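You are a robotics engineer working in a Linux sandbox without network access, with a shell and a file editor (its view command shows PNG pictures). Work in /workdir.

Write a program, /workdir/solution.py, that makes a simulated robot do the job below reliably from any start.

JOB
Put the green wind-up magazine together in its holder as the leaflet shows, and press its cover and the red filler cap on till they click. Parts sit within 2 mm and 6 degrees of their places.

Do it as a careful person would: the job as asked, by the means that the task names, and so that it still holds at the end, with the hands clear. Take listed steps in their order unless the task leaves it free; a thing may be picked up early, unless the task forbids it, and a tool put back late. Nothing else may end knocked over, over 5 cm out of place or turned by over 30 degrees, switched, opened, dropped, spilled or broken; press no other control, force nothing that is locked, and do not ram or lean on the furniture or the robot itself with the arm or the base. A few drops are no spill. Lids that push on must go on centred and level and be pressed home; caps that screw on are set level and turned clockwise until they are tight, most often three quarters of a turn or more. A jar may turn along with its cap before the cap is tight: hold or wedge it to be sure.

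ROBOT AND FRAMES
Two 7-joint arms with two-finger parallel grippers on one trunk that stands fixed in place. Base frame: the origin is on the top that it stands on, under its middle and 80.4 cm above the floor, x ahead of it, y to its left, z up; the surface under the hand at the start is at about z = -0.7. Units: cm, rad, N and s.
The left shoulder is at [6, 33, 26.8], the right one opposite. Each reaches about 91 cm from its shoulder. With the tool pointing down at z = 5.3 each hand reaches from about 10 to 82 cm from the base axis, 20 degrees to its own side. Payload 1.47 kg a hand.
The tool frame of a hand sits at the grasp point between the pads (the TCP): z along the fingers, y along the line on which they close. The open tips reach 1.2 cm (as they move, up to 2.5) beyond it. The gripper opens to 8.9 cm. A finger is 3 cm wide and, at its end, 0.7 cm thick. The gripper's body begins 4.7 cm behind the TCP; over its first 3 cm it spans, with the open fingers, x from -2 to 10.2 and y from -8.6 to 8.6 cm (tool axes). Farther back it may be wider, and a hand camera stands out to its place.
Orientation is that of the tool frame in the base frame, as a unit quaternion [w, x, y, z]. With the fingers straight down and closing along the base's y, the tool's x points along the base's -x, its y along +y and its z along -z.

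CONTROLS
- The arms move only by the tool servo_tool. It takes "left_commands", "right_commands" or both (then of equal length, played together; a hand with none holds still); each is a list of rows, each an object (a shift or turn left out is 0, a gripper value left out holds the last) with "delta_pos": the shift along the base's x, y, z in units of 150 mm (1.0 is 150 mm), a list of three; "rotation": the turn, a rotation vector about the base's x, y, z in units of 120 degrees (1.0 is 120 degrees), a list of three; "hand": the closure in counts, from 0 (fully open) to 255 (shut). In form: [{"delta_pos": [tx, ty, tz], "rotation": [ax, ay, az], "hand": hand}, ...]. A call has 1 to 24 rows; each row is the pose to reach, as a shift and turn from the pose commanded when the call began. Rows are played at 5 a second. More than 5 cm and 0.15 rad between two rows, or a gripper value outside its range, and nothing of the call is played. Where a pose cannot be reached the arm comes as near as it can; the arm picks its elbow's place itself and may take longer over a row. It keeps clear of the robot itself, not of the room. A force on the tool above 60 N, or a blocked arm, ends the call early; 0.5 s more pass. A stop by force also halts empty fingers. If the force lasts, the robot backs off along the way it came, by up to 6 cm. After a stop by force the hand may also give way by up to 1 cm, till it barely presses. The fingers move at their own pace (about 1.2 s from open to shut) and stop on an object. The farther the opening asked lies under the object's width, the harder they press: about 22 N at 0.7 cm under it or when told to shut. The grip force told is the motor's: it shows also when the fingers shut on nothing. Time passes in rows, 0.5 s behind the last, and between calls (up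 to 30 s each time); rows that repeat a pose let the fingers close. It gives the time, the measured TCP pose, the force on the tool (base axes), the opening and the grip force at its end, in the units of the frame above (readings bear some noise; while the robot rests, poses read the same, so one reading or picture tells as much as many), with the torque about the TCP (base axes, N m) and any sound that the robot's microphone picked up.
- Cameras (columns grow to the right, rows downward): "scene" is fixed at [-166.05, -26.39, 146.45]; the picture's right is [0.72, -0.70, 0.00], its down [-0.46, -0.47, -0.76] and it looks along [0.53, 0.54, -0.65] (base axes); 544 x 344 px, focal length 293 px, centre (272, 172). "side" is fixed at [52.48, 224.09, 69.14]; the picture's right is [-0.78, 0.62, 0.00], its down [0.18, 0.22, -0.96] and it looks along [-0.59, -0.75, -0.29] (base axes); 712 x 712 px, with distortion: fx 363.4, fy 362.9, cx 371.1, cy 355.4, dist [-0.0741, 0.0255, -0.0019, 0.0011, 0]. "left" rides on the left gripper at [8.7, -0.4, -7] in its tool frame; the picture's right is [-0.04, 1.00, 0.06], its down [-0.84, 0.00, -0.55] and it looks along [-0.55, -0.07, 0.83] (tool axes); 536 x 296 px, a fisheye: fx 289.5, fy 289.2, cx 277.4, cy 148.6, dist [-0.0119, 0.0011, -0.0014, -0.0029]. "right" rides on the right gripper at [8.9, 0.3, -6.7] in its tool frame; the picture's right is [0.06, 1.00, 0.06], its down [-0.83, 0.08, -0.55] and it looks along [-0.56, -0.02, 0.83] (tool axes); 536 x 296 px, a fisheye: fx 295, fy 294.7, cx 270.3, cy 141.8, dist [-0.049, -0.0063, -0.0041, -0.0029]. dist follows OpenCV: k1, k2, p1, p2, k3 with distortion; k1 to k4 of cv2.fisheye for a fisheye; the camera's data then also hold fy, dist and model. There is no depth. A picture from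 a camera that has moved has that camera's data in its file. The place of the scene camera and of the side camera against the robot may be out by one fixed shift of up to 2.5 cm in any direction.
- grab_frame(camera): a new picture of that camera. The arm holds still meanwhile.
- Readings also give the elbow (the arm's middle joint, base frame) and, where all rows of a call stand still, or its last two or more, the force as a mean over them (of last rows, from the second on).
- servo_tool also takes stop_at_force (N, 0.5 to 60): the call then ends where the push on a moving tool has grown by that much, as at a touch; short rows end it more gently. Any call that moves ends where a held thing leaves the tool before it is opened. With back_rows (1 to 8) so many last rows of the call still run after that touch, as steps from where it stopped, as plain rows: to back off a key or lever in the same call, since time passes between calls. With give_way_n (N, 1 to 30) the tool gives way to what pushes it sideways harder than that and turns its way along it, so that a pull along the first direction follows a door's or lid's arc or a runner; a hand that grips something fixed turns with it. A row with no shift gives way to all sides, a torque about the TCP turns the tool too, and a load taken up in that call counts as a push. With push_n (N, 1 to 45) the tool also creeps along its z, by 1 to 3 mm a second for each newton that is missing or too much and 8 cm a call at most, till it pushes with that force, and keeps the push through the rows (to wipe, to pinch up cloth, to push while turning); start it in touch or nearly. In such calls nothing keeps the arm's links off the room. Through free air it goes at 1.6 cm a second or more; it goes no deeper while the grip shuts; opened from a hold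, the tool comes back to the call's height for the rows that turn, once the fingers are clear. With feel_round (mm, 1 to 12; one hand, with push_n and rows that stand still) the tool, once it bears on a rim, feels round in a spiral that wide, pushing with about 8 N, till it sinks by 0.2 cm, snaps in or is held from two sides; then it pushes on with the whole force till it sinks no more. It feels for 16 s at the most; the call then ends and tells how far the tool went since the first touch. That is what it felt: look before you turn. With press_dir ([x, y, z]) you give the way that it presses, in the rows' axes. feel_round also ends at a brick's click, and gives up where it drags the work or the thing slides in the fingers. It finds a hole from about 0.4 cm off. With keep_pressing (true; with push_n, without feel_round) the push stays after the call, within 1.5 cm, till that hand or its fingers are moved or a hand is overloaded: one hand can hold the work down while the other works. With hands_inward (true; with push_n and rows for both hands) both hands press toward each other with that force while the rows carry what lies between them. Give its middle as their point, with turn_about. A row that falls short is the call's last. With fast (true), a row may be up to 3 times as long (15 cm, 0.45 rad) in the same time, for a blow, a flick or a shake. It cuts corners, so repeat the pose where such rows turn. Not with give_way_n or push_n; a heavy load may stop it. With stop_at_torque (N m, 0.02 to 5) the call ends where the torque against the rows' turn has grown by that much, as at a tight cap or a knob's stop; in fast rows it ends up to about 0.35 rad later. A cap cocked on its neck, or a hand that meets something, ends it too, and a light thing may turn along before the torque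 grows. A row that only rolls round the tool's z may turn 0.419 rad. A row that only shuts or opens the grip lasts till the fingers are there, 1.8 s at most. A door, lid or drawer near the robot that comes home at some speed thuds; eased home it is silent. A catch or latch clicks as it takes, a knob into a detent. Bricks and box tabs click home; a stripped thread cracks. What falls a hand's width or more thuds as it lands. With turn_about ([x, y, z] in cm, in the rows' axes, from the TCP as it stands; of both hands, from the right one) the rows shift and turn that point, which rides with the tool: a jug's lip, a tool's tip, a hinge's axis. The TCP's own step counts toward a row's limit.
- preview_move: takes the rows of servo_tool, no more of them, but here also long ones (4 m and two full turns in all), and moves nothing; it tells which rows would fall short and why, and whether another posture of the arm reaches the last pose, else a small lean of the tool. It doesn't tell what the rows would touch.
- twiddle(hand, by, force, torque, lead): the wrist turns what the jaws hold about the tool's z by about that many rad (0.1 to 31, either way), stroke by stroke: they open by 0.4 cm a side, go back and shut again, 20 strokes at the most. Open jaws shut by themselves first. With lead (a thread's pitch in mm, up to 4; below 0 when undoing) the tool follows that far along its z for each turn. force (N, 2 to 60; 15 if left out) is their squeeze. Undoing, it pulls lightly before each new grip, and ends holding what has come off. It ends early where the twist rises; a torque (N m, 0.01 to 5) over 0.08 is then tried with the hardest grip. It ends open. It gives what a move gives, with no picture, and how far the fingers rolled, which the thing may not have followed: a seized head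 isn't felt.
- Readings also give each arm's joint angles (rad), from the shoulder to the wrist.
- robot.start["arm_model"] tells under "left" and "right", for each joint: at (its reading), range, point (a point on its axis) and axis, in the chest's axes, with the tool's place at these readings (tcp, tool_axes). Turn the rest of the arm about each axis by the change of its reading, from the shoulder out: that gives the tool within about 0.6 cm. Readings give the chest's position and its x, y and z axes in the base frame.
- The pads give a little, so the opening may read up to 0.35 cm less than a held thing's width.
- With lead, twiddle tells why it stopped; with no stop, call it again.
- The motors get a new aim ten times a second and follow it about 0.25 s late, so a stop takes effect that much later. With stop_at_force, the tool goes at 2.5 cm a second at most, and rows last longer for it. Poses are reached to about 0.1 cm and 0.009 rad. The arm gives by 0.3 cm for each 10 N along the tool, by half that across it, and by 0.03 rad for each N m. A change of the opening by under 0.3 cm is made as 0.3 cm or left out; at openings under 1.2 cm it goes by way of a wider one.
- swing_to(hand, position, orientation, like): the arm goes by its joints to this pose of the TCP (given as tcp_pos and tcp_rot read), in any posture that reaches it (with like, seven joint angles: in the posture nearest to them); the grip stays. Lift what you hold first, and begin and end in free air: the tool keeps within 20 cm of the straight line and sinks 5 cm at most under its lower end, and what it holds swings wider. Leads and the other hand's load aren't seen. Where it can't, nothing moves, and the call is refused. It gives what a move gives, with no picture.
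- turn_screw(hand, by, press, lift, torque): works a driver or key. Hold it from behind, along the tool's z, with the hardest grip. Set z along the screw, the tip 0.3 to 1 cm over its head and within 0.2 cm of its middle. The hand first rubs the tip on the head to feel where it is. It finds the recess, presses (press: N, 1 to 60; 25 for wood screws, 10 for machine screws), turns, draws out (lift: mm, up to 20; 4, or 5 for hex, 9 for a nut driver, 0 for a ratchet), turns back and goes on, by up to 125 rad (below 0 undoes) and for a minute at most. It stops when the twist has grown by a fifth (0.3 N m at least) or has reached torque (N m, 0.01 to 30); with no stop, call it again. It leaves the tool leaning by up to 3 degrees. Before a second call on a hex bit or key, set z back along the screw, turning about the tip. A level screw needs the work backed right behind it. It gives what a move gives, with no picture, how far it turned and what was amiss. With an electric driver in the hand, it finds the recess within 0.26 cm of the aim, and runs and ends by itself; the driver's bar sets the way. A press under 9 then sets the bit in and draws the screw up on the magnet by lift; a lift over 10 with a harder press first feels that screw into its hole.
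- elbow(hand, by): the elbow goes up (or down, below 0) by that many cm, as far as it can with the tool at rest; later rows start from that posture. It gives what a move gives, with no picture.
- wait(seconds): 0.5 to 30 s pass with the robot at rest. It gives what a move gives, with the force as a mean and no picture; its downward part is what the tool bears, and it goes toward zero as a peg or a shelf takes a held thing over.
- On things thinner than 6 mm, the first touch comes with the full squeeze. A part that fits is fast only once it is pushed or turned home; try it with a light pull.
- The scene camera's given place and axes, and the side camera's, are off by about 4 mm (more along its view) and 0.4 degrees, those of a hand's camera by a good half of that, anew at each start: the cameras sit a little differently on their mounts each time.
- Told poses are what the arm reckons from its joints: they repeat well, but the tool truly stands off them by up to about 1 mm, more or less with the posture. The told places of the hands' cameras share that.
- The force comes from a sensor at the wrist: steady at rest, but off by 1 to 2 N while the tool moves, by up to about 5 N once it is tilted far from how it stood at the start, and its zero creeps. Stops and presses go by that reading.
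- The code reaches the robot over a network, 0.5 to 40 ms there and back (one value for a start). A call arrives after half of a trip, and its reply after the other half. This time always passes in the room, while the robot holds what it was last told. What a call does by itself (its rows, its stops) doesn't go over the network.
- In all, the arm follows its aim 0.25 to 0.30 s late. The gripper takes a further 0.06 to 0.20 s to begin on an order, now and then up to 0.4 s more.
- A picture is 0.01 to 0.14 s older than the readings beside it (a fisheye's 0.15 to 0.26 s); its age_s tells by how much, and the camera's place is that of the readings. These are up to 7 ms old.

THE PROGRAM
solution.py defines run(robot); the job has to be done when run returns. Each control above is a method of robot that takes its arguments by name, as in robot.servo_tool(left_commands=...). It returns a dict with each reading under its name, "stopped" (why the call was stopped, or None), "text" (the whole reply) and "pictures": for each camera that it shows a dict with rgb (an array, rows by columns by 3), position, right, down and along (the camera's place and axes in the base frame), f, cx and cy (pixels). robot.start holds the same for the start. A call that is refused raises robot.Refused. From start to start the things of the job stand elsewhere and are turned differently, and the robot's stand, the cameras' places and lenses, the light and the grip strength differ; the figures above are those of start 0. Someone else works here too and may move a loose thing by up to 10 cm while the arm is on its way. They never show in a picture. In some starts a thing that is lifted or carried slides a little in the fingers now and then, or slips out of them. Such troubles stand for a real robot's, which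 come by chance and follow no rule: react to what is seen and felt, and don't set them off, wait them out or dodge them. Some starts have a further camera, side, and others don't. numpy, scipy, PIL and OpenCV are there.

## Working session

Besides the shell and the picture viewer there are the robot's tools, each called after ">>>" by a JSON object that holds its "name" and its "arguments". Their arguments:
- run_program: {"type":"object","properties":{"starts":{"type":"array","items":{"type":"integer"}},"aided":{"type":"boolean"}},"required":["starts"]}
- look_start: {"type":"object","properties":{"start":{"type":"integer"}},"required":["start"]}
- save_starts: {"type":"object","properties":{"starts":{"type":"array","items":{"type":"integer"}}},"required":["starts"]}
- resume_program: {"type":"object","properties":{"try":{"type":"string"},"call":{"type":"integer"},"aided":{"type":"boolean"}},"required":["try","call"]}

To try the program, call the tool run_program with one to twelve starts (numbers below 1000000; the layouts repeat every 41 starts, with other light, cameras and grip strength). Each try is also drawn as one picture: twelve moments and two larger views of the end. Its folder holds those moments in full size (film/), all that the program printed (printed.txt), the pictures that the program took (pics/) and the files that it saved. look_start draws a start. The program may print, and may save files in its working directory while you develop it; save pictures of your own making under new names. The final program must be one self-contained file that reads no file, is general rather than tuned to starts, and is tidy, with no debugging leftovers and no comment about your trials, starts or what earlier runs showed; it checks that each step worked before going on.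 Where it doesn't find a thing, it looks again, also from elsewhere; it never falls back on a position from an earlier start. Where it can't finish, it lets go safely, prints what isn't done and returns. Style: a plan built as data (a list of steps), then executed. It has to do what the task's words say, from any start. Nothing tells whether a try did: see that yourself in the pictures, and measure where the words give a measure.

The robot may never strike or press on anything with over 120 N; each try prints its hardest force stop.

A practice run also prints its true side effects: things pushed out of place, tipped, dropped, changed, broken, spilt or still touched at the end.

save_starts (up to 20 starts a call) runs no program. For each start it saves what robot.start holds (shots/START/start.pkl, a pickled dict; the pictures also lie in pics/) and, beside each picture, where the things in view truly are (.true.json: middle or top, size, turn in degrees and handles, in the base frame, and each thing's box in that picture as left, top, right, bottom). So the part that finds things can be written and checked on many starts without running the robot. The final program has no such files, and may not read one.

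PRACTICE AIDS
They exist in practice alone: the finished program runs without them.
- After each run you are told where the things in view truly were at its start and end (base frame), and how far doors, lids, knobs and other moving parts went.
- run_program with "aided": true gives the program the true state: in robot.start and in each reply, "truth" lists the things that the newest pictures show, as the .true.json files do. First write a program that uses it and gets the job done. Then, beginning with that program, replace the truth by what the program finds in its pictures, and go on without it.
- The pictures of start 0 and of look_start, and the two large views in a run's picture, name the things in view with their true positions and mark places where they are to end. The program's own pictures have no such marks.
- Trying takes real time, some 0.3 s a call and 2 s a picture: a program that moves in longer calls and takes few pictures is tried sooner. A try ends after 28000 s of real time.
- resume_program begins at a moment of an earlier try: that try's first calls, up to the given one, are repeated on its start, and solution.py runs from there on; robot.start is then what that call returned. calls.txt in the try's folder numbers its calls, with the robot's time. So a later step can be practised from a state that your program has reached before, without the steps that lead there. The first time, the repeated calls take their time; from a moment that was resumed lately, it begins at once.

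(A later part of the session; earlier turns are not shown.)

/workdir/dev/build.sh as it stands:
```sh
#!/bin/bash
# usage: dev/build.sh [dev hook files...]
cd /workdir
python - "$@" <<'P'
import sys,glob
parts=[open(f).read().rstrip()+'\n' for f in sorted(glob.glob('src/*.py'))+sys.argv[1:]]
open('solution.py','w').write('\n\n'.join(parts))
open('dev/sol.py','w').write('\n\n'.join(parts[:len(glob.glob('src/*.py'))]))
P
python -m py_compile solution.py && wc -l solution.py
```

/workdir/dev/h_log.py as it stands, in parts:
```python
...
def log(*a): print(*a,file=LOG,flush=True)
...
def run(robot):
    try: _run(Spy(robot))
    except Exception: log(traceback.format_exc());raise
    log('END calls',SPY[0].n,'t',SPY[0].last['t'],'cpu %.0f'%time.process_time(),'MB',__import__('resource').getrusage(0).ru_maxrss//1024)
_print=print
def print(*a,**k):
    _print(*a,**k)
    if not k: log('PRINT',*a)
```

>>> {"name": "run_program", "arguments": {"starts": [176,182,185,187,189,190], "aided": true}}

```text
start 176: the program crashed; ended at 0 s after 0 calls; force stops 0; side effects: none; picture: runs/021_start176/film.png
truly, at the start (base frame, cm): winding wheel middle [38.2, 18.6, 0.5], turned 136.0 degrees; spring drum middle [39.6, 52.4, 0.5], turned -85.0 degrees; idler gear middle [14.8, 51.9, 0.5], turned -2.0 degrees; feed gear middle [46.3, 43.8, 0.5], turned -176.0 degrees; orange feed tube middle [24.5, 40.3, 0.5], turned 174.0 degrees; ballast weight middle [49.3, 53.2, 0.5], turned -168.0 degrees; green magazine cover middle [43.3, 6.0, 0.4], turned -73.0 degrees; red filler cap middle [31.1, 47.2, 0.4], turned 141.0 degrees; brass thumb nut middle [29.2, -13.4, 4.7], turned -95.0 degrees; black clamp nut middle [10.1, 90.8, 0.7], turned -65.0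 degrees; black crank middle [28.9, -21.1, 5.4], turned -95.0 degrees; pen pot middle [63.7, 6.2, 4.7], turned -118.0 degrees; grey loader cover middle [29.0, -19.9, 3.5], turned -95.0 degrees; wooden roof middle [27.2, 76.2, 1.8], turned -25.0 degrees; blue loader body middle [29.0, -20.5, 3.1], turned -95.0 degrees; black clamp nut middle [6.9, 97.3, 0.7], turned -134.0 degrees
truly, at the end (base frame, cm): winding wheel middle [38.2, 18.6, 0.5], turned 136.0 degrees; spring drum middle [39.6, 52.4, 0.5], turned -85.0 degrees; idler gear middle [14.8, 51.9, 0.5], turned -2.0 degrees; feed gear middle [46.3, 43.8, 0.5], turned -176.0 degrees; orange feed tube middle [24.5, 40.3, 0.5], turned 174.0 degrees; ballast weight middle [49.3, 53.2, 0.5], turned -168.0 degrees; green magazine cover middle [43.3, 6.0, 0.4], turned -73.0 degrees; red filler cap middle [31.1, 47.2, 0.4], turned 141.0 degrees; brass thumb nut middle [29.2, -13.4, 4.7], turned -95.0 degrees; black clamp nut middle [10.1, 90.8, 0.7], turned -65.0 degrees; black crank middle [28.9, -21.1, 5.4], turned -95.0 degrees; pen pot middle [63.7, 6.2, 4.7], turned -118.0 degrees; grey loader cover middle [29.0, -19.9, 3.5], turned -95.0 degrees; wooden roof middle [27.2, 76.2, 1.8], turned -25.0 degrees; blue loader body middle [29.0, -20.5, 3.1], turned -95.0 degrees; black clamp nut middle [6.9, 97.3, 0.7], turned -134.0 degrees
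               ~~~~~^^^^^^^^^^^^^^^^^^^^^^^^
  File "solution.py", line 1933, in print
    def print(*a,**k): log('PRINT',*a)
                       ~~~^^^^^^^^^^^^
  File "solution.py", line 1840, in log
    def log(*a): print(*a,file=LOG,flush=True)
                 ~~~~~^^^^^^^^^^^^^^^^^^^^^^^^
  File "solution.py", line 1933, in print
    def print(*a,**k): log('PRINT',*a)
                       ~~~^^^^^^^^^^^^
  File "solution.py", line 1840, in log
    def log(*a): print(*a,file=LOG,flush=True)
                 ~~~~~^^^^^^^^^^^^^^^^^^^^^^^^
  File "solution.py", line 1933, in print
    def print(*a,**k): log('PRINT',*a)
                       ~~~^^^^^^^^^^^^
  File "solution.py", line 1840, in log
    def log(*a): print(*a,file=LOG,flush=True)
                 ~~~~~^^^^^^^^^^^^^^^^^^^^^^^^
  File "solution.py", line 1933, in print
    def print(*a,**k): log('PRINT',*a)
                       ~~~^^^^^^^^^^^^
  File "solution.py", line 1840, in log
    def log(*a): print(*a,file=LOG,flush=True)
                 ~~~~~^^^^^^^^^^^^^^^^^^^^^^^^
  File "solution.py", line 1933, in print
    def print(*a,**k): log('PRINT',*a)
                       ~~~^^^^^^^^^^^^
  File "solution.py", line 1840, in log
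    def log(*a): print(*a,file=LOG,flush=True)
                 ~~~~~^^^^^^^^^^^^^^^^^^^^^^^^
  File "solution.py", line 1933, in print
    def print(*a,**k): log('PRINT',*a)
                       ~~~^^^^^^^^^^^^
  File "solution.py", line 1840, in log
    def log(*a): print(*a,file=LOG,flush=True)
                 ~~~~~^^^^^^^^^^^^^^^^^^^^^^^^
  File "solution.py", line 1933, in print
    def print(*a,**k): log('PRINT',*a)
                       ~~~^^^^^^^^^^^^
  File "solution.py", line 1840, in log
    def log(*a): print(*a,file=LOG,flush=True)
                 ~~~~~^^^^^^^^^^^^^^^^^^^^^^^^
  File "solution.py", line 1933, in print
    def print(*a,**k): log('PRINT',*a)
                       ~~~^^^^^^^^^^^^
  File "solution.py", line 1840, in log
    def log(*a): print(*a,file=LOG,flush=True)
                 ~~~~~^^^^^^^^^^^^^^^^^^^^^^^^
  File "solution.py", line 1933, in print
    def print(*a,**k): log('PRINT',*a)
                       ~~~^^^^^^^^^^^^
  File "solution.py", line 1840, in log
    def log(*a): print(*a,file=LOG,flush=True)
                 ~~~~~^^^^^^^^^^^^^^^^^^^^^^^^
  File "solution.py", line 1933, in print
    def print(*a,**k): log('PRINT',*a)
                       ~~~^^^^^^^^^^^^
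RecursionError: maximum recursion depth exceeded

start 182: the program crashed; ended at 0 s after 0 calls; force stops 0; side effects: none; picture: runs/021_start182/film.png
truly, at the start (base frame, cm): winding wheel middle [33.0, -13.9, 0.0], turned -159.0 degrees; spring drum middle [37.8, -15.2, 0.0], turned -45.0 degrees; idler gear middle [14.1, 7.4, 0.0], turned -80.0 degrees; feed gear middle [37.6, 4.0, 0.0], turned 112.0 degrees; orange feed tube middle [46.5, 14.2, 0.0], turned 54.0 degrees; ballast weight middle [39.1, 38.3, 0.0], turned -144.0 degrees; green magazine cover middle [11.6, -9.8, -0.1], turned -68.0 degrees; red filler cap middle [9.8, 11.1, -0.1], turned -111.0 degrees; brass thumb nut middle [31.3, -36.4, 4.1], turned -84.0 degrees; green magazine shell middle [27.1, 7.3, 0.9], turned -84.0 degrees; black crank middle [32.5, -43.9, 4.7], turned -84.0 degrees; loader leaflet middle [67.4, -39.1, 11.9], turned -84.0 degrees; magazine leaflet middle [60.8, 9.7, 11.9], turned -85.0 degrees; grey loader cover middle [32.4, -42.7, 3.0], turned -84.0 degrees; blue loader body middle [32.4, -43.3, 2.5], turned -84.0 degrees; brass thumb nut middle [32.7, -49.1, 4.1], turned -84.0 degrees
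truly, at the end (base frame, cm): winding wheel middle [33.0, -13.9, 0.0], turned -159.0 degrees; spring drum middle [37.8, -15.2, 0.0], turned -45.0 degrees; idler gear middle [14.1, 7.4, 0.0], turned -80.0 degrees; feed gear middle [37.6, 4.0, 0.0], turned 112.0 degrees; orange feed tube middle [46.5, 14.2, 0.0], turned 54.0 degrees; ballast weight middle [39.1, 38.3, 0.0], turned -144.0 degrees; green magazine cover middle [11.6, -9.8, -0.1], turned -68.0 degrees; red filler cap middle [9.8, 11.1, -0.1], turned -111.0 degrees; brass thumb nut middle [31.3, -36.4, 4.1], turned -84.0 degrees; green magazine shell middle [27.1, 7.3, 0.9], turned -84.0 degrees; black crank middle [32.5, -43.9, 4.7], turned -84.0 degrees; loader leaflet middle [67.4, -39.1, 11.9], turned -84.0 degrees; magazine leaflet middle [60.8, 9.7, 11.9], turned -85.0 degrees; grey loader cover middle [32.4, -42.7, 3.0], turned -84.0 degrees; blue loader body middle [32.4, -43.3, 2.5], turned -84.0 degrees; brass thumb nut middle [32.7, -49.1, 4.1], turned -84.0 degrees
               ~~~~~^^^^^^^^^^^^^^^^^^^^^^^^
  File "solution.py", line 1933, in print
    def print(*a,**k): log('PRINT',*a)
                       ~~~^^^^^^^^^^^^
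  File "solution.py", line 1840, in log
    def log(*a): print(*a,file=LOG,flush=True)
                 ~~~~~^^^^^^^^^^^^^^^^^^^^^^^^
  File "solution.py", line 1933, in print
    def print(*a,**k): log('PRINT',*a)
                       ~~~^^^^^^^^^^^^
  File "solution.py", line 1840, in log
    def log(*a): print(*a,file=LOG,flush=True)
                 ~~~~~^^^^^^^^^^^^^^^^^^^^^^^^
  File "solution.py", line 1933, in print
    def print(*a,**k): log('PRINT',*a)
                       ~~~^^^^^^^^^^^^
  File "solution.py", line 1840, in log
    def log(*a): print(*a,file=LOG,flush=True)
                 ~~~~~^^^^^^^^^^^^^^^^^^^^^^^^
  File "solution.py", line 1933, in print
    def print(*a,**k): log('PRINT',*a)
                       ~~~^^^^^^^^^^^^
  File "solution.py", line 1840, in log
    def log(*a): print(*a,file=LOG,flush=True)
                 ~~~~~^^^^^^^^^^^^^^^^^^^^^^^^
  File "solution.py", line 1933, in print
    def print(*a,**k): log('PRINT',*a)
                       ~~~^^^^^^^^^^^^
  File "solution.py", line 1840, in log
    def log(*a): print(*a,file=LOG,flush=True)
                 ~~~~~^^^^^^^^^^^^^^^^^^^^^^^^
  File "solution.py", line 1933, in print
    def print(*a,**k): log('PRINT',*a)
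                       ~~~^^^^^^^^^^^^
  File "solution.py", line 1840, in log
    def log(*a): print(*a,file=LOG,flush=True)
                 ~~~~~^^^^^^^^^^^^^^^^^^^^^^^^
  File "solution.py", line 1933, in print
    def print(*a,**k): log('PRINT',*a)
                       ~~~^^^^^^^^^^^^
  File "solution.py", line 1840, in log
    def log(*a): print(*a,file=LOG,flush=True)
                 ~~~~~^^^^^^^^^^^^^^^^^^^^^^^^
  File "solution.py", line 1933, in print
    def print(*a,**k): log('PRINT',*a)
                       ~~~^^^^^^^^^^^^
  File "solution.py", line 1840, in log
    def log(*a): print(*a,file=LOG,flush=True)
                 ~~~~~^^^^^^^^^^^^^^^^^^^^^^^^
  File "solution.py", line 1933, in print
    def print(*a,**k): log('PRINT',*a)
                       ~~~^^^^^^^^^^^^
  File "solution.py", line 1840, in log
    def log(*a): print(*a,file=LOG,flush=True)
                 ~~~~~^^^^^^^^^^^^^^^^^^^^^^^^
  File "solution.py", line 1933, in print
    def print(*a,**k): log('PRINT',*a)
                       ~~~^^^^^^^^^^^^
RecursionError: maximum recursion depth exceeded

start 185: the program crashed; ended at 0 s after 0 calls; force stops 0; side effects: none; picture: runs/021_start185/film.png
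truly, at the start (base frame, cm): winding wheel middle [21.2, 2.6, 0.3], turned 164.0 degrees; spring drum middle [17.0, 10.0, 0.3], turned -51.0 degrees; idler gear middle [47.0, 1.9, 0.3], turned 87.0 degrees; feed gear middle [50.6, 8.6, 0.3], turned -5.0 degrees; orange feed tube middle [35.8, 23.9, 0.3], turned -47.0 degrees; ballast weight middle [29.8, 23.1, 0.3], turned -89.0 degrees; green magazine cover middle [40.6, -3.4, 0.2], turned -93.0 degrees; red filler cap middle [44.4, 29.7, 0.2], turned 12.0 degrees; pen pot middle [36.8, -28.2, 4.6], turned -10.0 degrees; magazine leaflet middle [66.2, 2.6, 14.1], turned -93.0 degrees; green magazine shell middle [30.0, 2.0, 1.3], turned -93.0 degrees; brass thumb nut middle [27.2, -47.0, 4.7], turned -93.0 degrees
truly, at the end (base frame, cm): winding wheel middle [21.2, 2.6, 0.3], turned 164.0 degrees; spring drum middle [17.0, 10.0, 0.3], turned -51.0 degrees; idler gear middle [47.0, 1.9, 0.3], turned 87.0 degrees; feed gear middle [50.6, 8.6, 0.3], turned -5.0 degrees; orange feed tube middle [35.8, 23.9, 0.3], turned -47.0 degrees; ballast weight middle [29.8, 23.1, 0.3], turned -89.0 degrees; green magazine cover middle [40.6, -3.4, 0.2], turned -93.0 degrees; red filler cap middle [44.4, 29.7, 0.2], turned 12.0 degrees; pen pot middle [36.8, -28.2, 4.6], turned -10.0 degrees; magazine leaflet middle [66.2, 2.6, 14.1], turned -93.0 degrees; green magazine shell middle [30.0, 2.0, 1.3], turned -93.0 degrees; brass thumb nut middle [27.2, -47.0, 4.7], turned -93.0 degrees
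               ~~~~~^^^^^^^^^^^^^^^^^^^^^^^^
  File "solution.py", line 1933, in print
    def print(*a,**k): log('PRINT',*a)
                       ~~~^^^^^^^^^^^^
  File "solution.py", line 1840, in log
    def log(*a): print(*a,file=LOG,flush=True)
                 ~~~~~^^^^^^^^^^^^^^^^^^^^^^^^
  File "solution.py", line 1933, in print
    def print(*a,**k): log('PRINT',*a)
                       ~~~^^^^^^^^^^^^
  File "solution.py", line 1840, in log
    def log(*a): print(*a,file=LOG,flush=True)
                 ~~~~~^^^^^^^^^^^^^^^^^^^^^^^^
  File "solution.py", line 1933, in print
    def print(*a,**k): log('PRINT',*a)
                       ~~~^^^^^^^^^^^^
  File "solution.py", line 1840, in log
    def log(*a): print(*a,file=LOG,flush=True)
                 ~~~~~^^^^^^^^^^^^^^^^^^^^^^^^
  File "solution.py", line 1933, in print
    def print(*a,**k): log('PRINT',*a)
                       ~~~^^^^^^^^^^^^
  File "solution.py", line 1840, in log
    def log(*a): print(*a,file=LOG,flush=True)
                 ~~~~~^^^^^^^^^^^^^^^^^^^^^^^^
  File "solution.py", line 1933, in print
    def print(*a,**k): log('PRINT',*a)
                       ~~~^^^^^^^^^^^^
  File "solution.py", line 1840, in log
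    def log(*a): print(*a,file=LOG,flush=True)
                 ~~~~~^^^^^^^^^^^^^^^^^^^^^^^^
  File "solution.py", line 1933, in print
    def print(*a,**k): log('PRINT',*a)
                       ~~~^^^^^^^^^^^^
  File "solution.py", line 1840, in log
    def log(*a): print(*a,file=LOG,flush=True)
                 ~~~~~^^^^^^^^^^^^^^^^^^^^^^^^
  File "solution.py", line 1933, in print
    def print(*a,**k): log('PRINT',*a)
                       ~~~^^^^^^^^^^^^
  File "solution.py", line 1840, in log
    def log(*a): print(*a,file=LOG,flush=True)
                 ~~~~~^^^^^^^^^^^^^^^^^^^^^^^^
  File "solution.py", line 1933, in print
    def print(*a,**k): log('PRINT',*a)
                       ~~~^^^^^^^^^^^^
  File "solution.py", line 1840, in log
    def log(*a): print(*a,file=LOG,flush=True)
                 ~~~~~^^^^^^^^^^^^^^^^^^^^^^^^
  File "solution.py", line 1933, in print
    def print(*a,**k): log('PRINT',*a)
                       ~~~^^^^^^^^^^^^
  File "solution.py", line 1840, in log
    def log(*a): print(*a,file=LOG,flush=True)
                 ~~~~~^^^^^^^^^^^^^^^^^^^^^^^^
  File "solution.py", line 1933, in print
    def print(*a,**k): log('PRINT',*a)
                       ~~~^^^^^^^^^^^^
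RecursionError: maximum recursion depth exceeded

start 187: the program crashed; ended at 0 s after 0 calls; force stops 0; side effects: none; picture: runs/021_start187/film.png
truly, at the start (base frame, cm): winding wheel middle [38.6, -1.4, 0.8], turned -82.0 degrees; spring drum middle [41.5, 16.2, 0.8], turned 152.0 degrees; idler gear middle [16.9, 26.1, 0.8], turned 17.0 degrees; feed gear middle [28.9, -23.0, 0.8], turned -105.0 degrees; orange feed tube middle [41.6, 30.4, 0.8], turned -41.0 degrees; ballast weight middle [22.9, 27.8, 0.8], turned 87.0 degrees; green magazine cover middle [13.9, 6.4, 0.7], turned -88.0 degrees; red filler cap middle [41.2, 24.6, 0.7], turned 96.0 degrees; magazine leaflet middle [64.3, 3.2, 14.9], turned -90.0 degrees; yellow pellet bottle middle [40.0, -16.4, 7.0], turned 99.0 degrees; green magazine shell middle [26.3, 8.2, 1.9], turned -89.0 degrees; wooden roof middle [8.5, 49.2, 2.0], turned -6.0 degrees; target rail middle [12.9, 69.0, 0.6], turned -14.0 degrees; pen pot middle [42.1, -33.6, 5.0], turned 153.0 degrees
truly, at the end (base frame, cm): winding wheel middle [38.6, -1.4, 0.8], turned -82.0 degrees; spring drum middle [41.5, 16.2, 0.8], turned 152.0 degrees; idler gear middle [16.9, 26.1, 0.8], turned 17.0 degrees; feed gear middle [28.9, -23.0, 0.8], turned -105.0 degrees; orange feed tube middle [41.6, 30.4, 0.8], turned -41.0 degrees; ballast weight middle [22.9, 27.8, 0.8], turned 87.0 degrees; green magazine cover middle [13.9, 6.4, 0.7], turned -88.0 degrees; red filler cap middle [41.2, 24.6, 0.7], turned 96.0 degrees; magazine leaflet middle [64.3, 3.2, 14.9], turned -90.0 degrees; yellow pellet bottle middle [40.0, -16.4, 7.0], turned 99.0 degrees; green magazine shell middle [26.3, 8.2, 1.9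], turned -89.0 degrees; wooden roof middle [8.5, 49.2, 2.0], turned -6.0 degrees; target rail middle [12.9, 69.0, 0.6], turned -14.0 degrees; pen pot middle [42.1, -33.6, 5.0], turned 153.0 degrees
               ~~~~~^^^^^^^^^^^^^^^^^^^^^^^^
  File "solution.py", line 1933, in print
    def print(*a,**k): log('PRINT',*a)
                       ~~~^^^^^^^^^^^^
  File "solution.py", line 1840, in log
    def log(*a): print(*a,file=LOG,flush=True)
                 ~~~~~^^^^^^^^^^^^^^^^^^^^^^^^
  File "solution.py", line 1933, in print
    def print(*a,**k): log('PRINT',*a)
                       ~~~^^^^^^^^^^^^
  File "solution.py", line 1840, in log
    def log(*a): print(*a,file=LOG,flush=True)
                 ~~~~~^^^^^^^^^^^^^^^^^^^^^^^^
  File "solution.py", line 1933, in print
    def print(*a,**k): log('PRINT',*a)
                       ~~~^^^^^^^^^^^^
  File "solution.py", line 1840, in log
    def log(*a): print(*a,file=LOG,flush=True)
                 ~~~~~^^^^^^^^^^^^^^^^^^^^^^^^
  File "solution.py", line 1933, in print
    def print(*a,**k): log('PRINT',*a)
                       ~~~^^^^^^^^^^^^
  File "solution.py", line 1840, in log
    def log(*a): print(*a,file=LOG,flush=True)
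                 ~~~~~^^^^^^^^^^^^^^^^^^^^^^^^
  File "solution.py", line 1933, in print
    def print(*a,**k): log('PRINT',*a)
                       ~~~^^^^^^^^^^^^
  File "solution.py", line 1840, in log
    def log(*a): print(*a,file=LOG,flush=True)
                 ~~~~~^^^^^^^^^^^^^^^^^^^^^^^^
  File "solution.py", line 1933, in print
    def print(*a,**k): log('PRINT',*a)
                       ~~~^^^^^^^^^^^^
  File "solution.py", line 1840, in log
    def log(*a): print(*a,file=LOG,flush=True)
                 ~~~~~^^^^^^^^^^^^^^^^^^^^^^^^
  File "solution.py", line 1933, in print
    def print(*a,**k): log('PRINT',*a)
                       ~~~^^^^^^^^^^^^
  File "solution.py", line 1840, in log
    def log(*a): print(*a,file=LOG,flush=True)
                 ~~~~~^^^^^^^^^^^^^^^^^^^^^^^^
  File "solution.py", line 1933, in print
    def print(*a,**k): log('PRINT',*a)
                       ~~~^^^^^^^^^^^^
  File "solution.py", line 1840, in log
    def log(*a): print(*a,file=LOG,flush=True)
                 ~~~~~^^^^^^^^^^^^^^^^^^^^^^^^
  File "solution.py", line 1933, in print
    def print(*a,**k): log('PRINT',*a)
                       ~~~^^^^^^^^^^^^
  File "solution.py", line 1840, in log
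    def log(*a): print(*a,file=LOG,flush=True)
                 ~~~~~^^^^^^^^^^^^^^^^^^^^^^^^
  File "solution.py", line 1933, in print
    def print(*a,**k): log('PRINT',*a)
                       ~~~^^^^^^^^^^^^
RecursionError: maximum recursion depth exceeded

start 189: the program crashed; ended at 0 s after 0 calls; force stops 0; side effects: none; picture: runs/021_start189/film.png
truly, at the start (base frame, cm): winding wheel middle [24.3, 22.0, 0.7], turned 180.0 degrees; spring drum middle [39.8, 17.5, 0.7], turned 28.0 degrees; idler gear middle [31.6, 35.8, 0.7], turned -11.0 degrees; feed gear middle [23.6, 26.4, 0.7], turned 84.0 degrees; orange feed tube middle [41.6, 13.1, 0.7], turned -171.0 degrees; ballast weight middle [11.3, 8.6, 0.8], turned -121.0 degrees; green magazine cover middle [40.9, -0.9, 0.6], turned -73.0 degrees; red filler cap middle [23.8, 1.9, 0.6], turned -159.0 degrees; magazine leaflet middle [60.1, 9.4, 12.8], turned -80.0 degrees; green magazine shell middle [30.0, 9.7, 1.7], turned -87.0 degrees; wooden roof middle [11.8, 49.0, 2.1], turned -4.0 degrees; yellow pellet bottle middle [68.4, 43.0, 7.0], turned 19.0 degrees; target rail middle [14.9, 70.2, 0.7], turned 8.0 degrees
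truly, at the end (base frame, cm): winding wheel middle [24.3, 22.0, 0.7], turned 180.0 degrees; spring drum middle [39.8, 17.5, 0.7], turned 28.0 degrees; idler gear middle [31.6, 35.8, 0.7], turned -11.0 degrees; feed gear middle [23.6, 26.4, 0.7], turned 84.0 degrees; orange feed tube middle [41.6, 13.1, 0.7], turned -171.0 degrees; ballast weight middle [11.3, 8.6, 0.8], turned -121.0 degrees; green magazine cover middle [40.9, -0.9, 0.6], turned -73.0 degrees; red filler cap middle [23.8, 1.9, 0.6], turned -159.0 degrees; magazine leaflet middle [60.1, 9.4, 12.8], turned -80.0 degrees; green magazine shell middle [30.0, 9.7, 1.7], turned -87.0 degrees; wooden roof middle [11.8, 49.0, 2.1], turned -4.0 degrees; yellow pellet bottle middle [68.4, 43.0, 7.0], turned 19.0 degrees; target rail middle [14.9, 70.2, 0.7], turned 8.0 degrees
               ~~~~~^^^^^^^^^^^^^^^^^^^^^^^^
  File "solution.py", line 1933, in print
    def print(*a,**k): log('PRINT',*a)
                       ~~~^^^^^^^^^^^^
  File "solution.py", line 1840, in log
    def log(*a): print(*a,file=LOG,flush=True)
                 ~~~~~^^^^^^^^^^^^^^^^^^^^^^^^
  File "solution.py", line 1933, in print
    def print(*a,**k): log('PRINT',*a)
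                       ~~~^^^^^^^^^^^^
  File "solution.py", line 1840, in log
    def log(*a): print(*a,file=LOG,flush=True)
                 ~~~~~^^^^^^^^^^^^^^^^^^^^^^^^
  File "solution.py", line 1933, in print
    def print(*a,**k): log('PRINT',*a)
                       ~~~^^^^^^^^^^^^
  File "solution.py", line 1840, in log
    def log(*a): print(*a,file=LOG,flush=True)
                 ~~~~~^^^^^^^^^^^^^^^^^^^^^^^^
  File "solution.py", line 1933, in print
    def print(*a,**k): log('PRINT',*a)
                       ~~~^^^^^^^^^^^^
  File "solution.py", line 1840, in log
    def log(*a): print(*a,file=LOG,flush=True)
                 ~~~~~^^^^^^^^^^^^^^^^^^^^^^^^
  File "solution.py", line 1933, in print
    def print(*a,**k): log('PRINT',*a)
                       ~~~^^^^^^^^^^^^
  File "solution.py", line 1840, in log
    def log(*a): print(*a,file=LOG,flush=True)
                 ~~~~~^^^^^^^^^^^^^^^^^^^^^^^^
  File "solution.py", line 1933, in print
    def print(*a,**k): log('PRINT',*a)
                       ~~~^^^^^^^^^^^^
  File "solution.py", line 1840, in log
    def log(*a): print(*a,file=LOG,flush=True)
                 ~~~~~^^^^^^^^^^^^^^^^^^^^^^^^
  File "solution.py", line 1933, in print
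    def print(*a,**k): log('PRINT',*a)
                       ~~~^^^^^^^^^^^^
  File "solution.py", line 1840, in log
    def log(*a): print(*a,file=LOG,flush=True)
                 ~~~~~^^^^^^^^^^^^^^^^^^^^^^^^
  File "solution.py", line 1933, in print
    def print(*a,**k): log('PRINT',*a)
                       ~~~^^^^^^^^^^^^
  File "solution.py", line 1840, in log
    def log(*a): print(*a,file=LOG,flush=True)
                 ~~~~~^^^^^^^^^^^^^^^^^^^^^^^^
  File "solution.py", line 1933, in print
    def print(*a,**k): log('PRINT',*a)
                       ~~~^^^^^^^^^^^^
  File "solution.py", line 1840, in log
    def log(*a): print(*a,file=LOG,flush=True)
                 ~~~~~^^^^^^^^^^^^^^^^^^^^^^^^
  File "solution.py", line 1933, in print
    def print(*a,**k): log('PRINT',*a)
                       ~~~^^^^^^^^^^^^
RecursionError: maximum recursion depth exceeded

start 190: the program crashed; ended at 0 s after 0 calls; force stops 0; side effects: none; picture: runs/021_start190/film.png
truly, at the start (base frame, cm): winding wheel middle [24.2, 8.4, 0.6], turned 67.0 degrees; spring drum middle [53.4, 14.7, 0.6], turned 172.0 degrees; idler gear middle [52.4, 41.6, 0.6], turned -70.0 degrees; feed gear middle [55.1, 30.2, 0.6], turned 75.0 degrees; orange feed tube middle [46.5, 30.0, 0.6], turned 168.0 degrees; ballast weight middle [48.0, -6.4, 0.6], turned 6.0 degrees; green magazine cover middle [43.1, 15.3, 0.4], turned -97.0 degrees; red filler cap middle [32.4, 34.7, 0.4], turned 35.0 degrees; green magazine shell middle [33.5, 14.2, 1.7], turned -94.0 degrees; magazine leaflet middle [70.7, 15.2, 12.9], turned -97.0 degrees; pen pot middle [33.6, -14.7, 4.8], turned -44.0 degrees; wooden roof middle [21.5, 58.5, 1.7], turned 9.0 degrees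; target rail middle [26.6, 75.2, 0.3], turned -4.0 degrees
truly, at the end (base frame, cm): winding wheel middle [24.2, 8.4, 0.6], turned 67.0 degrees; spring drum middle [53.4, 14.7, 0.6], turned 172.0 degrees; idler gear middle [52.4, 41.6, 0.6], turned -70.0 degrees; feed gear middle [55.1, 30.2, 0.6], turned 75.0 degrees; orange feed tube middle [46.5, 30.0, 0.6], turned 168.0 degrees; ballast weight middle [48.0, -6.4, 0.6], turned 6.0 degrees; green magazine cover middle [43.1, 15.3, 0.4], turned -97.0 degrees; red filler cap middle [32.4, 34.7, 0.4], turned 35.0 degrees; green magazine shell middle [33.5, 14.2, 1.7], turned -94.0 degrees; magazine leaflet middle [70.7, 15.2, 12.9], turned -97.0 degrees; pen pot middle [33.6, -14.7, 4.8], turned -44.0 degrees; wooden roof middle [21.5, 58.5, 1.7], turned 9.0 degrees; target rail middle [26.6, 75.2, 0.3], turned -4.0 degrees
               ~~~~~^^^^^^^^^^^^^^^^^^^^^^^^
  File "solution.py", line 1933, in print
    def print(*a,**k): log('PRINT',*a)
                       ~~~^^^^^^^^^^^^
  File "solution.py", line 1840, in log
    def log(*a): print(*a,file=LOG,flush=True)
                 ~~~~~^^^^^^^^^^^^^^^^^^^^^^^^
  File "solution.py", line 1933, in print
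    def print(*a,**k): log('PRINT',*a)
                       ~~~^^^^^^^^^^^^
  File "solution.py", line 1840, in log
    def log(*a): print(*a,file=LOG,flush=True)
                 ~~~~~^^^^^^^^^^^^^^^^^^^^^^^^
  File "solution.py", line 1933, in print
    def print(*a,**k): log('PRINT',*a)
                       ~~~^^^^^^^^^^^^
  File "solution.py", line 1840, in log
    def log(*a): print(*a,file=LOG,flush=True)
                 ~~~~~^^^^^^^^^^^^^^^^^^^^^^^^
  File "solution.py", line 1933, in print
    def print(*a,**k): log('PRINT',*a)
                       ~~~^^^^^^^^^^^^
  File "solution.py", line 1840, in log
    def log(*a): print(*a,file=LOG,flush=True)
                 ~~~~~^^^^^^^^^^^^^^^^^^^^^^^^
  File "solution.py", line 1933, in print
    def print(*a,**k): log('PRINT',*a)
                       ~~~^^^^^^^^^^^^
  File "solution.py", line 1840, in log
    def log(*a): print(*a,file=LOG,flush=True)
                 ~~~~~^^^^^^^^^^^^^^^^^^^^^^^^
  File "solution.py", line 1933, in print
    def print(*a,**k): log('PRINT',*a)
                       ~~~^^^^^^^^^^^^
  File "solution.py", line 1840, in log
    def log(*a): print(*a,file=LOG,flush=True)
                 ~~~~~^^^^^^^^^^^^^^^^^^^^^^^^
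  File "solution.py", line 1933, in print
    def print(*a,**k): log('PRINT',*a)
                       ~~~^^^^^^^^^^^^
  File "solution.py", line 1840, in log
    def log(*a): print(*a,file=LOG,flush=True)
                 ~~~~~^^^^^^^^^^^^^^^^^^^^^^^^
  File "solution.py", line 1933, in print
    def print(*a,**k): log('PRINT',*a)
                       ~~~^^^^^^^^^^^^
  File "solution.py", line 1840, in log
    def log(*a): print(*a,file=LOG,flush=True)
                 ~~~~~^^^^^^^^^^^^^^^^^^^^^^^^
  File "solution.py", line 1933, in print
    def print(*a,**k): log('PRINT',*a)
                       ~~~^^^^^^^^^^^^
  File "solution.py", line 1840, in log
    def log(*a): print(*a,file=LOG,flush=True)
                 ~~~~~^^^^^^^^^^^^^^^^^^^^^^^^
  File "solution.py", line 1933, in print
    def print(*a,**k): log('PRINT',*a)
                       ~~~^^^^^^^^^^^^
RecursionError: maximum recursion depth exceeded
```

```bash
cd /workdir && python - <<'P'
s=open('dev/h_drop.py').read()
s=s.replace("def print(*a,**k): log('PRINT',*a)\n","").replace("def print(*a,**k): log('PRINT',*a)","")
open('dev/h_drop.py','w').write(s)
s=open('dev/h_log.py').read()
s=s.replace("def log(*a): print(*a,file=LOG,flush=True)","_print=print\ndef log(*a): _print(*a,file=LOG,flush=True)")
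s=s.replace("""_print=print
def print(*a,**k):
    _print(*a,**k)
    if not k: log('PRINT',*a)""","""def print(*a,**k):
    log('PRINT',*a)
    if str(a[0]).startswith(('The m','Not done')): _print(str(a[0])[:60])""")
s=s.replace("except Exception: log(traceback.format_exc());raise","except Exception as e: log(traceback.format_exc());_print('CRASH',repr(e)[:100]);return")
open('dev/h_log.py','w').write(s)
P
dev/build.sh dev/h_log.py dev/h_drop.py; cat dev/fake.py | head -40; tail -5 solution.py
```

```text
1932 solution.py
"""kinematics-only dry run of the survey over all layouts"""
import sys,os;sys.path.insert(0,'/workdir/dev')
from cam0 import load,q2R,time
from layouts import truth
import sol,numpy as np
class Fake:
    def __init__(s,k): s.start=load(f'/workdir/shots/{k}/start.pkl');s.n=0
    def o(s,**k): s.n+=1;return dict(text='',stopped=None,**k)
    def wait(s,**k): return s.o()
    def grab_frame(s,camera): return dict(pictures=s.start['pictures'])
    def swing_to(s,hand,position,orientation,like): return s.o(**{hand+'_tcp_pos':position,hand+'_tcp_rot':orientation,hand+'_joint angles':like})
    def servo_tool(s,**k):
        h='left' if 'left_commands' in k else 'right';a=s.b.arms[h=='left'];g=a.aim.shifted(np.array(k[h+'_commands'][-1]['delta_pos'])*15);q=a.joints
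        for i in range(40):
            P,A,t=a.chain(q);m=np.r_[(g.position-t.position)/30,sol.turn_between(t.axes,g.axes)];q=q+.3*np.linalg.pinv(np.c_[np.cross(A,t.position-P)/30,A].T)@m
        return s.o(**{h+'_tcp_pos':g.position,h+'_joint angles':q})
if __name__=='__main__':
  SH={7:(26.6,42.5,-88),27:(15.4,-4.4,-51),29:(20.8,-6.3,-48),31:(23.7,43.6,-83),35:(31,37,-91)}
  for k in range(41):
    T=truth(k);t=T.get('green magazine shell');x,y,yaw=SH[k] if t is None else t['centre'][:2]+[t['yaw']]
    sol.spot_holder=lambda v,l:sol.Thing(sol.HOLDER,[x,y,.3],np.radians(yaw))
    sol.carve_relief=lambda *a:np.zeros(sol.GRID_SHAPE[:2])
    r=Fake(k);t0=time.time();b=r.b=sol.Bench(r)
    try: b.find_holder()
    except sol.Trouble: print(k,'FAIL',[a.pose.position.round() for a in b.arms]);continue
    v=b.overviews[0];b.survey()
    print(k,(x,y),'first',v.tool.position.round(),len(b.overviews),[a.polar(a.chain(a.parking)[2])[:2].round(1) for a in b.arms],r.n,'%.0fs'%(time.time()-t0))
    step.tries=min(step.tries,5)
    if step.what.startswith('press') and step.arguments[0] not in job.fitted: return True
    ok=_co(job,step,robot)
    if not ok: log('GAVE UP',step.what)
    return ok or bool(step.arguments)
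```

>>> {"name": "run_program", "arguments": {"starts": [176,182,185,187,189,190], "aided": true}}

```text
start 176: the program ran to its end; ended at 85 s after 58 calls; force stops 0; side effects: none; picture: runs/022_start176/film.png
truly, at the start (base frame, cm): winding wheel middle [38.2, 18.6, 0.5], turned 136.0 degrees; spring drum middle [39.6, 52.4, 0.5], turned -85.0 degrees; idler gear middle [14.8, 51.9, 0.5], turned -2.0 degrees; feed gear middle [46.3, 43.8, 0.5], turned -176.0 degrees; orange feed tube middle [24.5, 40.3, 0.5], turned 174.0 degrees; ballast weight middle [49.3, 53.2, 0.5], turned -168.0 degrees; green magazine cover middle [43.3, 6.0, 0.4], turned -73.0 degrees; red filler cap middle [31.1, 47.2, 0.4], turned 141.0 degrees; brass thumb nut middle [29.2, -13.4, 4.7], turned -95.0 degrees; black clamp nut middle [10.1, 90.8, 0.7], turned -65.0 degrees; black crank middle [28.9, -21.1, 5.4], turned -95.0 degrees; pen pot middle [63.7, 6.2, 4.7], turned -118.0 degrees; grey loader cover middle [29.0, -19.9, 3.5], turned -95.0 degrees; wooden roof middle [27.2, 76.2, 1.8], turned -25.0 degrees; blue loader body middle [29.0, -20.5, 3.1], turned -95.0 degrees; black clamp nut middle [6.9, 97.3, 0.7], turned -134.0 degrees
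truly, at the end (base frame, cm): winding wheel middle [38.2, 18.6, 0.5], turned 136.0 degrees; spring drum middle [39.6, 52.4, 0.5], turned -85.0 degrees; idler gear middle [14.8, 51.9, 0.5], turned -2.0 degrees; feed gear middle [46.3, 43.8, 0.5], turned -176.0 degrees; orange feed tube middle [24.5, 40.3, 0.5], turned 174.0 degrees; ballast weight middle [49.3, 53.2, 0.5], turned -168.0 degrees; green magazine cover middle [43.3, 6.0, 0.4], turned -73.0 degrees; red filler cap middle [31.1, 47.2, 0.4], turned 141.0 degrees; black crank middle [28.9, -21.1, 5.4], turned -95.0 degrees; grey loader cover middle [29.0, -19.9, 3.5], turned -95.0 degrees
Not done: find the holder; park the arms; survey the bench;

start 182: the program ran to its end; ended at 2528 s after 1614 calls; force stops 0; side effects: none; picture: runs/022_start182/film.png
truly, at the start (base frame, cm): winding wheel middle [33.0, -13.9, 0.0], turned -159.0 degrees; spring drum middle [37.8, -15.2, 0.0], turned -45.0 degrees; idler gear middle [14.1, 7.4, 0.0], turned -80.0 degrees; feed gear middle [37.6, 4.0, 0.0], turned 112.0 degrees; orange feed tube middle [46.5, 14.2, 0.0], turned 54.0 degrees; ballast weight middle [39.1, 38.3, 0.0], turned -144.0 degrees; green magazine cover middle [11.6, -9.8, -0.1], turned -68.0 degrees; red filler cap middle [9.8, 11.1, -0.1], turned -111.0 degrees; brass thumb nut middle [31.3, -36.4, 4.1], turned -84.0 degrees; green magazine shell middle [27.1, 7.3, 0.9], turned -84.0 degrees; black crank middle [32.5, -43.9, 4.7], turned -84.0 degrees; loader leaflet middle [67.4, -39.1, 11.9], turned -84.0 degrees; magazine leaflet middle [60.8, 9.7, 11.9], turned -85.0 degrees; grey loader cover middle [32.4, -42.7, 3.0], turned -84.0 degrees; blue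 loader body middle [32.4, -43.3, 2.5], turned -84.0 degrees; brass thumb nut middle [32.7, -49.1, 4.1], turned -84.0 degrees
truly, at the end (base frame, cm): winding wheel middle [29.6, -14.1, 0.0], turned 78.0 degrees; idler gear middle [26.0, 7.9, 1.2], turned -24.0 degrees; feed gear middle [27.3, 6.0, 1.2], turned 116.0 degrees; orange feed tube middle [29.4, 1.7, 1.1], turned -84.0 degrees; ballast weight middle [26.9, 1.9, 1.2], turned 96.0 degrees; green magazine cover middle [27.2, 7.3, 1.9], turned -84.0 degrees; red filler cap middle [27.4, 2.4, 3.4], turned 156.0 degrees
The magazine is assembled.

start 185: the program ran to its end; ended at 1485 s after 949 calls; force stops 0; side effects: none; picture: runs/022_start185/film.png
truly, at the start (base frame, cm): winding wheel middle [21.2, 2.6, 0.3], turned 164.0 degrees; spring drum middle [17.0, 10.0, 0.3], turned -51.0 degrees; idler gear middle [47.0, 1.9, 0.3], turned 87.0 degrees; feed gear middle [50.6, 8.6, 0.3], turned -5.0 degrees; orange feed tube middle [35.8, 23.9, 0.3], turned -47.0 degrees; ballast weight middle [29.8, 23.1, 0.3], turned -89.0 degrees; green magazine cover middle [40.6, -3.4, 0.2], turned -93.0 degrees; red filler cap middle [44.4, 29.7, 0.2], turned 12.0 degrees; pen pot middle [36.8, -28.2, 4.6], turned -10.0 degrees; magazine leaflet middle [66.2, 2.6, 14.1], turned -93.0 degrees; green magazine shell middle [30.0, 2.0, 1.3], turned -93.0 degrees; brass thumb nut middle [27.2, -47.0, 4.7], turned -93.0 degrees
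truly, at the end (base frame, cm): orange feed tube middle [31.5, -4.3, 1.6], turned -93.0 degrees; ballast weight middle [28.8, -3.8, 1.6], turned -93.0 degrees; green magazine cover middle [30.0, 2.0, 2.2], turned -93.0 degrees; red filler cap middle [29.5, -3.5, 3.4], turned -25.0 degrees
The magazine is assembled.

start 187: the program ran to its end; ended at 1103 s after 705 calls; force stops 0; side effects: none; picture: runs/022_start187/film.png
truly, at the start (base frame, cm): winding wheel middle [38.6, -1.4, 0.8], turned -82.0 degrees; spring drum middle [41.5, 16.2, 0.8], turned 152.0 degrees; idler gear middle [16.9, 26.1, 0.8], turned 17.0 degrees; feed gear middle [28.9, -23.0, 0.8], turned -105.0 degrees; orange feed tube middle [41.6, 30.4, 0.8], turned -41.0 degrees; ballast weight middle [22.9, 27.8, 0.8], turned 87.0 degrees; green magazine cover middle [13.9, 6.4, 0.7], turned -88.0 degrees; red filler cap middle [41.2, 24.6, 0.7], turned 96.0 degrees; magazine leaflet middle [64.3, 3.2, 14.9], turned -90.0 degrees; yellow pellet bottle middle [40.0, -16.4, 7.0], turned 99.0 degrees; green magazine shell middle [26.3, 8.2, 1.9], turned -89.0 degrees; wooden roof middle [8.5, 49.2, 2.0], turned -6.0 degrees; target rail middle [12.9, 69.0, 0.6], turned -14.0 degrees; pen pot middle [42.1, -33.6, 5.0], turned 153.0 degrees
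truly, at the end (base frame, cm): winding wheel middle [35.8, -9.5, 0.8], turned -70.0 degrees; spring drum middle [26.3, 11.8, 2.2], turned 47.0 degrees; idler gear middle [25.1, 8.9, 2.2], turned 63.0 degrees; feed gear middle [41.8, -6.2, 1.1], turned -99.0 degrees; orange feed tube middle [41.6, 30.4, 0.8], turned -41.0 degrees; ballast weight middle [22.9, 27.8, 0.8], turned 87.0 degrees; green magazine cover middle [13.9, 6.4, 0.7], turned -88.0 degrees; red filler cap middle [41.2, 24.6, 0.7], turned 96.0 degrees; yellow pellet bottle middle [40.0, -16.4, 7.0], turned 99.0 degrees; green magazine shell middle [26.4, 8.1, 1.9], turned -89.0 degrees; magazine leaflet middle [64.3, 3.2, 14.9], turned -90.0 degrees; pen pot middle [42.1, -33.6, 5.0], turned 153.0 degrees; brass thumb nut middle [26.9, -39.3, 5.5], turned -89.0 degrees; grey loader cover middle [27.5, -46.3, 4.2], turned -89.0 degrees; blue loader body middle [27.5, -47.0, 3.7], turned -89.0 degrees; black crank middle [27.5, -47.6, 6.2], turned -89.0 degrees
The magazine is assembled.

start 189: the program ran to its end; ended at 235 s after 170 calls; force stops 0; side effects: none; picture: runs/022_start189/film.png
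truly, at the start (base frame, cm): winding wheel middle [24.3, 22.0, 0.7], turned 180.0 degrees; spring drum middle [39.8, 17.5, 0.7], turned 28.0 degrees; idler gear middle [31.6, 35.8, 0.7], turned -11.0 degrees; feed gear middle [23.6, 26.4, 0.7], turned 84.0 degrees; orange feed tube middle [41.6, 13.1, 0.7], turned -171.0 degrees; ballast weight middle [11.3, 8.6, 0.8], turned -121.0 degrees; green magazine cover middle [40.9, -0.9, 0.6], turned -73.0 degrees; red filler cap middle [23.8, 1.9, 0.6], turned -159.0 degrees; magazine leaflet middle [60.1, 9.4, 12.8], turned -80.0 degrees; green magazine shell middle [30.0, 9.7, 1.7], turned -87.0 degrees; wooden roof middle [11.8, 49.0, 2.1], turned -4.0 degrees; yellow pellet bottle middle [68.4, 43.0, 7.0], turned 19.0 degrees; target rail middle [14.9, 70.2, 0.7], turned 8.0 degrees
truly, at the end (base frame, cm): winding wheel middle [24.3, 22.0, 0.7], turned 180.0 degrees; spring drum middle [39.8, 17.5, 0.7], turned 28.0 degrees; idler gear middle [31.6, 35.8, 0.7], turned -11.0 degrees; feed gear middle [23.6, 26.4, 0.7], turned 84.0 degrees; orange feed tube middle [41.6, 13.1, 0.7], turned -171.0 degrees; ballast weight middle [11.3, 8.6, 0.8], turned -121.0 degrees; green magazine cover middle [40.9, -0.9, 0.6], turned -73.0 degrees; red filler cap middle [19.1, 8.0, 0.6], turned -157.0 degrees
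Not done: calibrate the cameras; seat the spring drum; seat

start 190: the program ran to its end; ended at 1693 s after 1109 calls; force stops 1, the hardest at 75 N; side effects: none; picture: runs/022_start190/film.png
truly, at the start (base frame, cm): winding wheel middle [24.2, 8.4, 0.6], turned 67.0 degrees; spring drum middle [53.4, 14.7, 0.6], turned 172.0 degrees; idler gear middle [52.4, 41.6, 0.6], turned -70.0 degrees; feed gear middle [55.1, 30.2, 0.6], turned 75.0 degrees; orange feed tube middle [46.5, 30.0, 0.6], turned 168.0 degrees; ballast weight middle [48.0, -6.4, 0.6], turned 6.0 degrees; green magazine cover middle [43.1, 15.3, 0.4], turned -97.0 degrees; red filler cap middle [32.4, 34.7, 0.4], turned 35.0 degrees; green magazine shell middle [33.5, 14.2, 1.7], turned -94.0 degrees; magazine leaflet middle [70.7, 15.2, 12.9], turned -97.0 degrees; pen pot middle [33.6, -14.7, 4.8], turned -44.0 degrees; wooden roof middle [21.5, 58.5, 1.7], turned 9.0 degrees; target rail middle [26.6, 75.2, 0.3], turned -4.0 degrees
truly, at the end (base frame, cm): winding wheel middle [34.0, 21.8, 2.0], turned 137.0 degrees; spring drum middle [40.9, 12.5, 1.4], turned -78.0 degrees; idler gear middle [32.4, 15.1, 2.0], turned -42.0 degrees; feed gear middle [33.4, 12.9, 2.0], turned 42.0 degrees; orange feed tube middle [21.1, 36.4, 0.2], turned -82.0 degrees; ballast weight middle [32.2, 8.5, 2.0], turned 86.0 degrees; green magazine cover middle [29.9, 20.8, 2.1], turned -99.0 degrees; red filler cap middle [34.9, 8.6, 2.3], turned -88.0 degrees
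The magazine is assembled.
```

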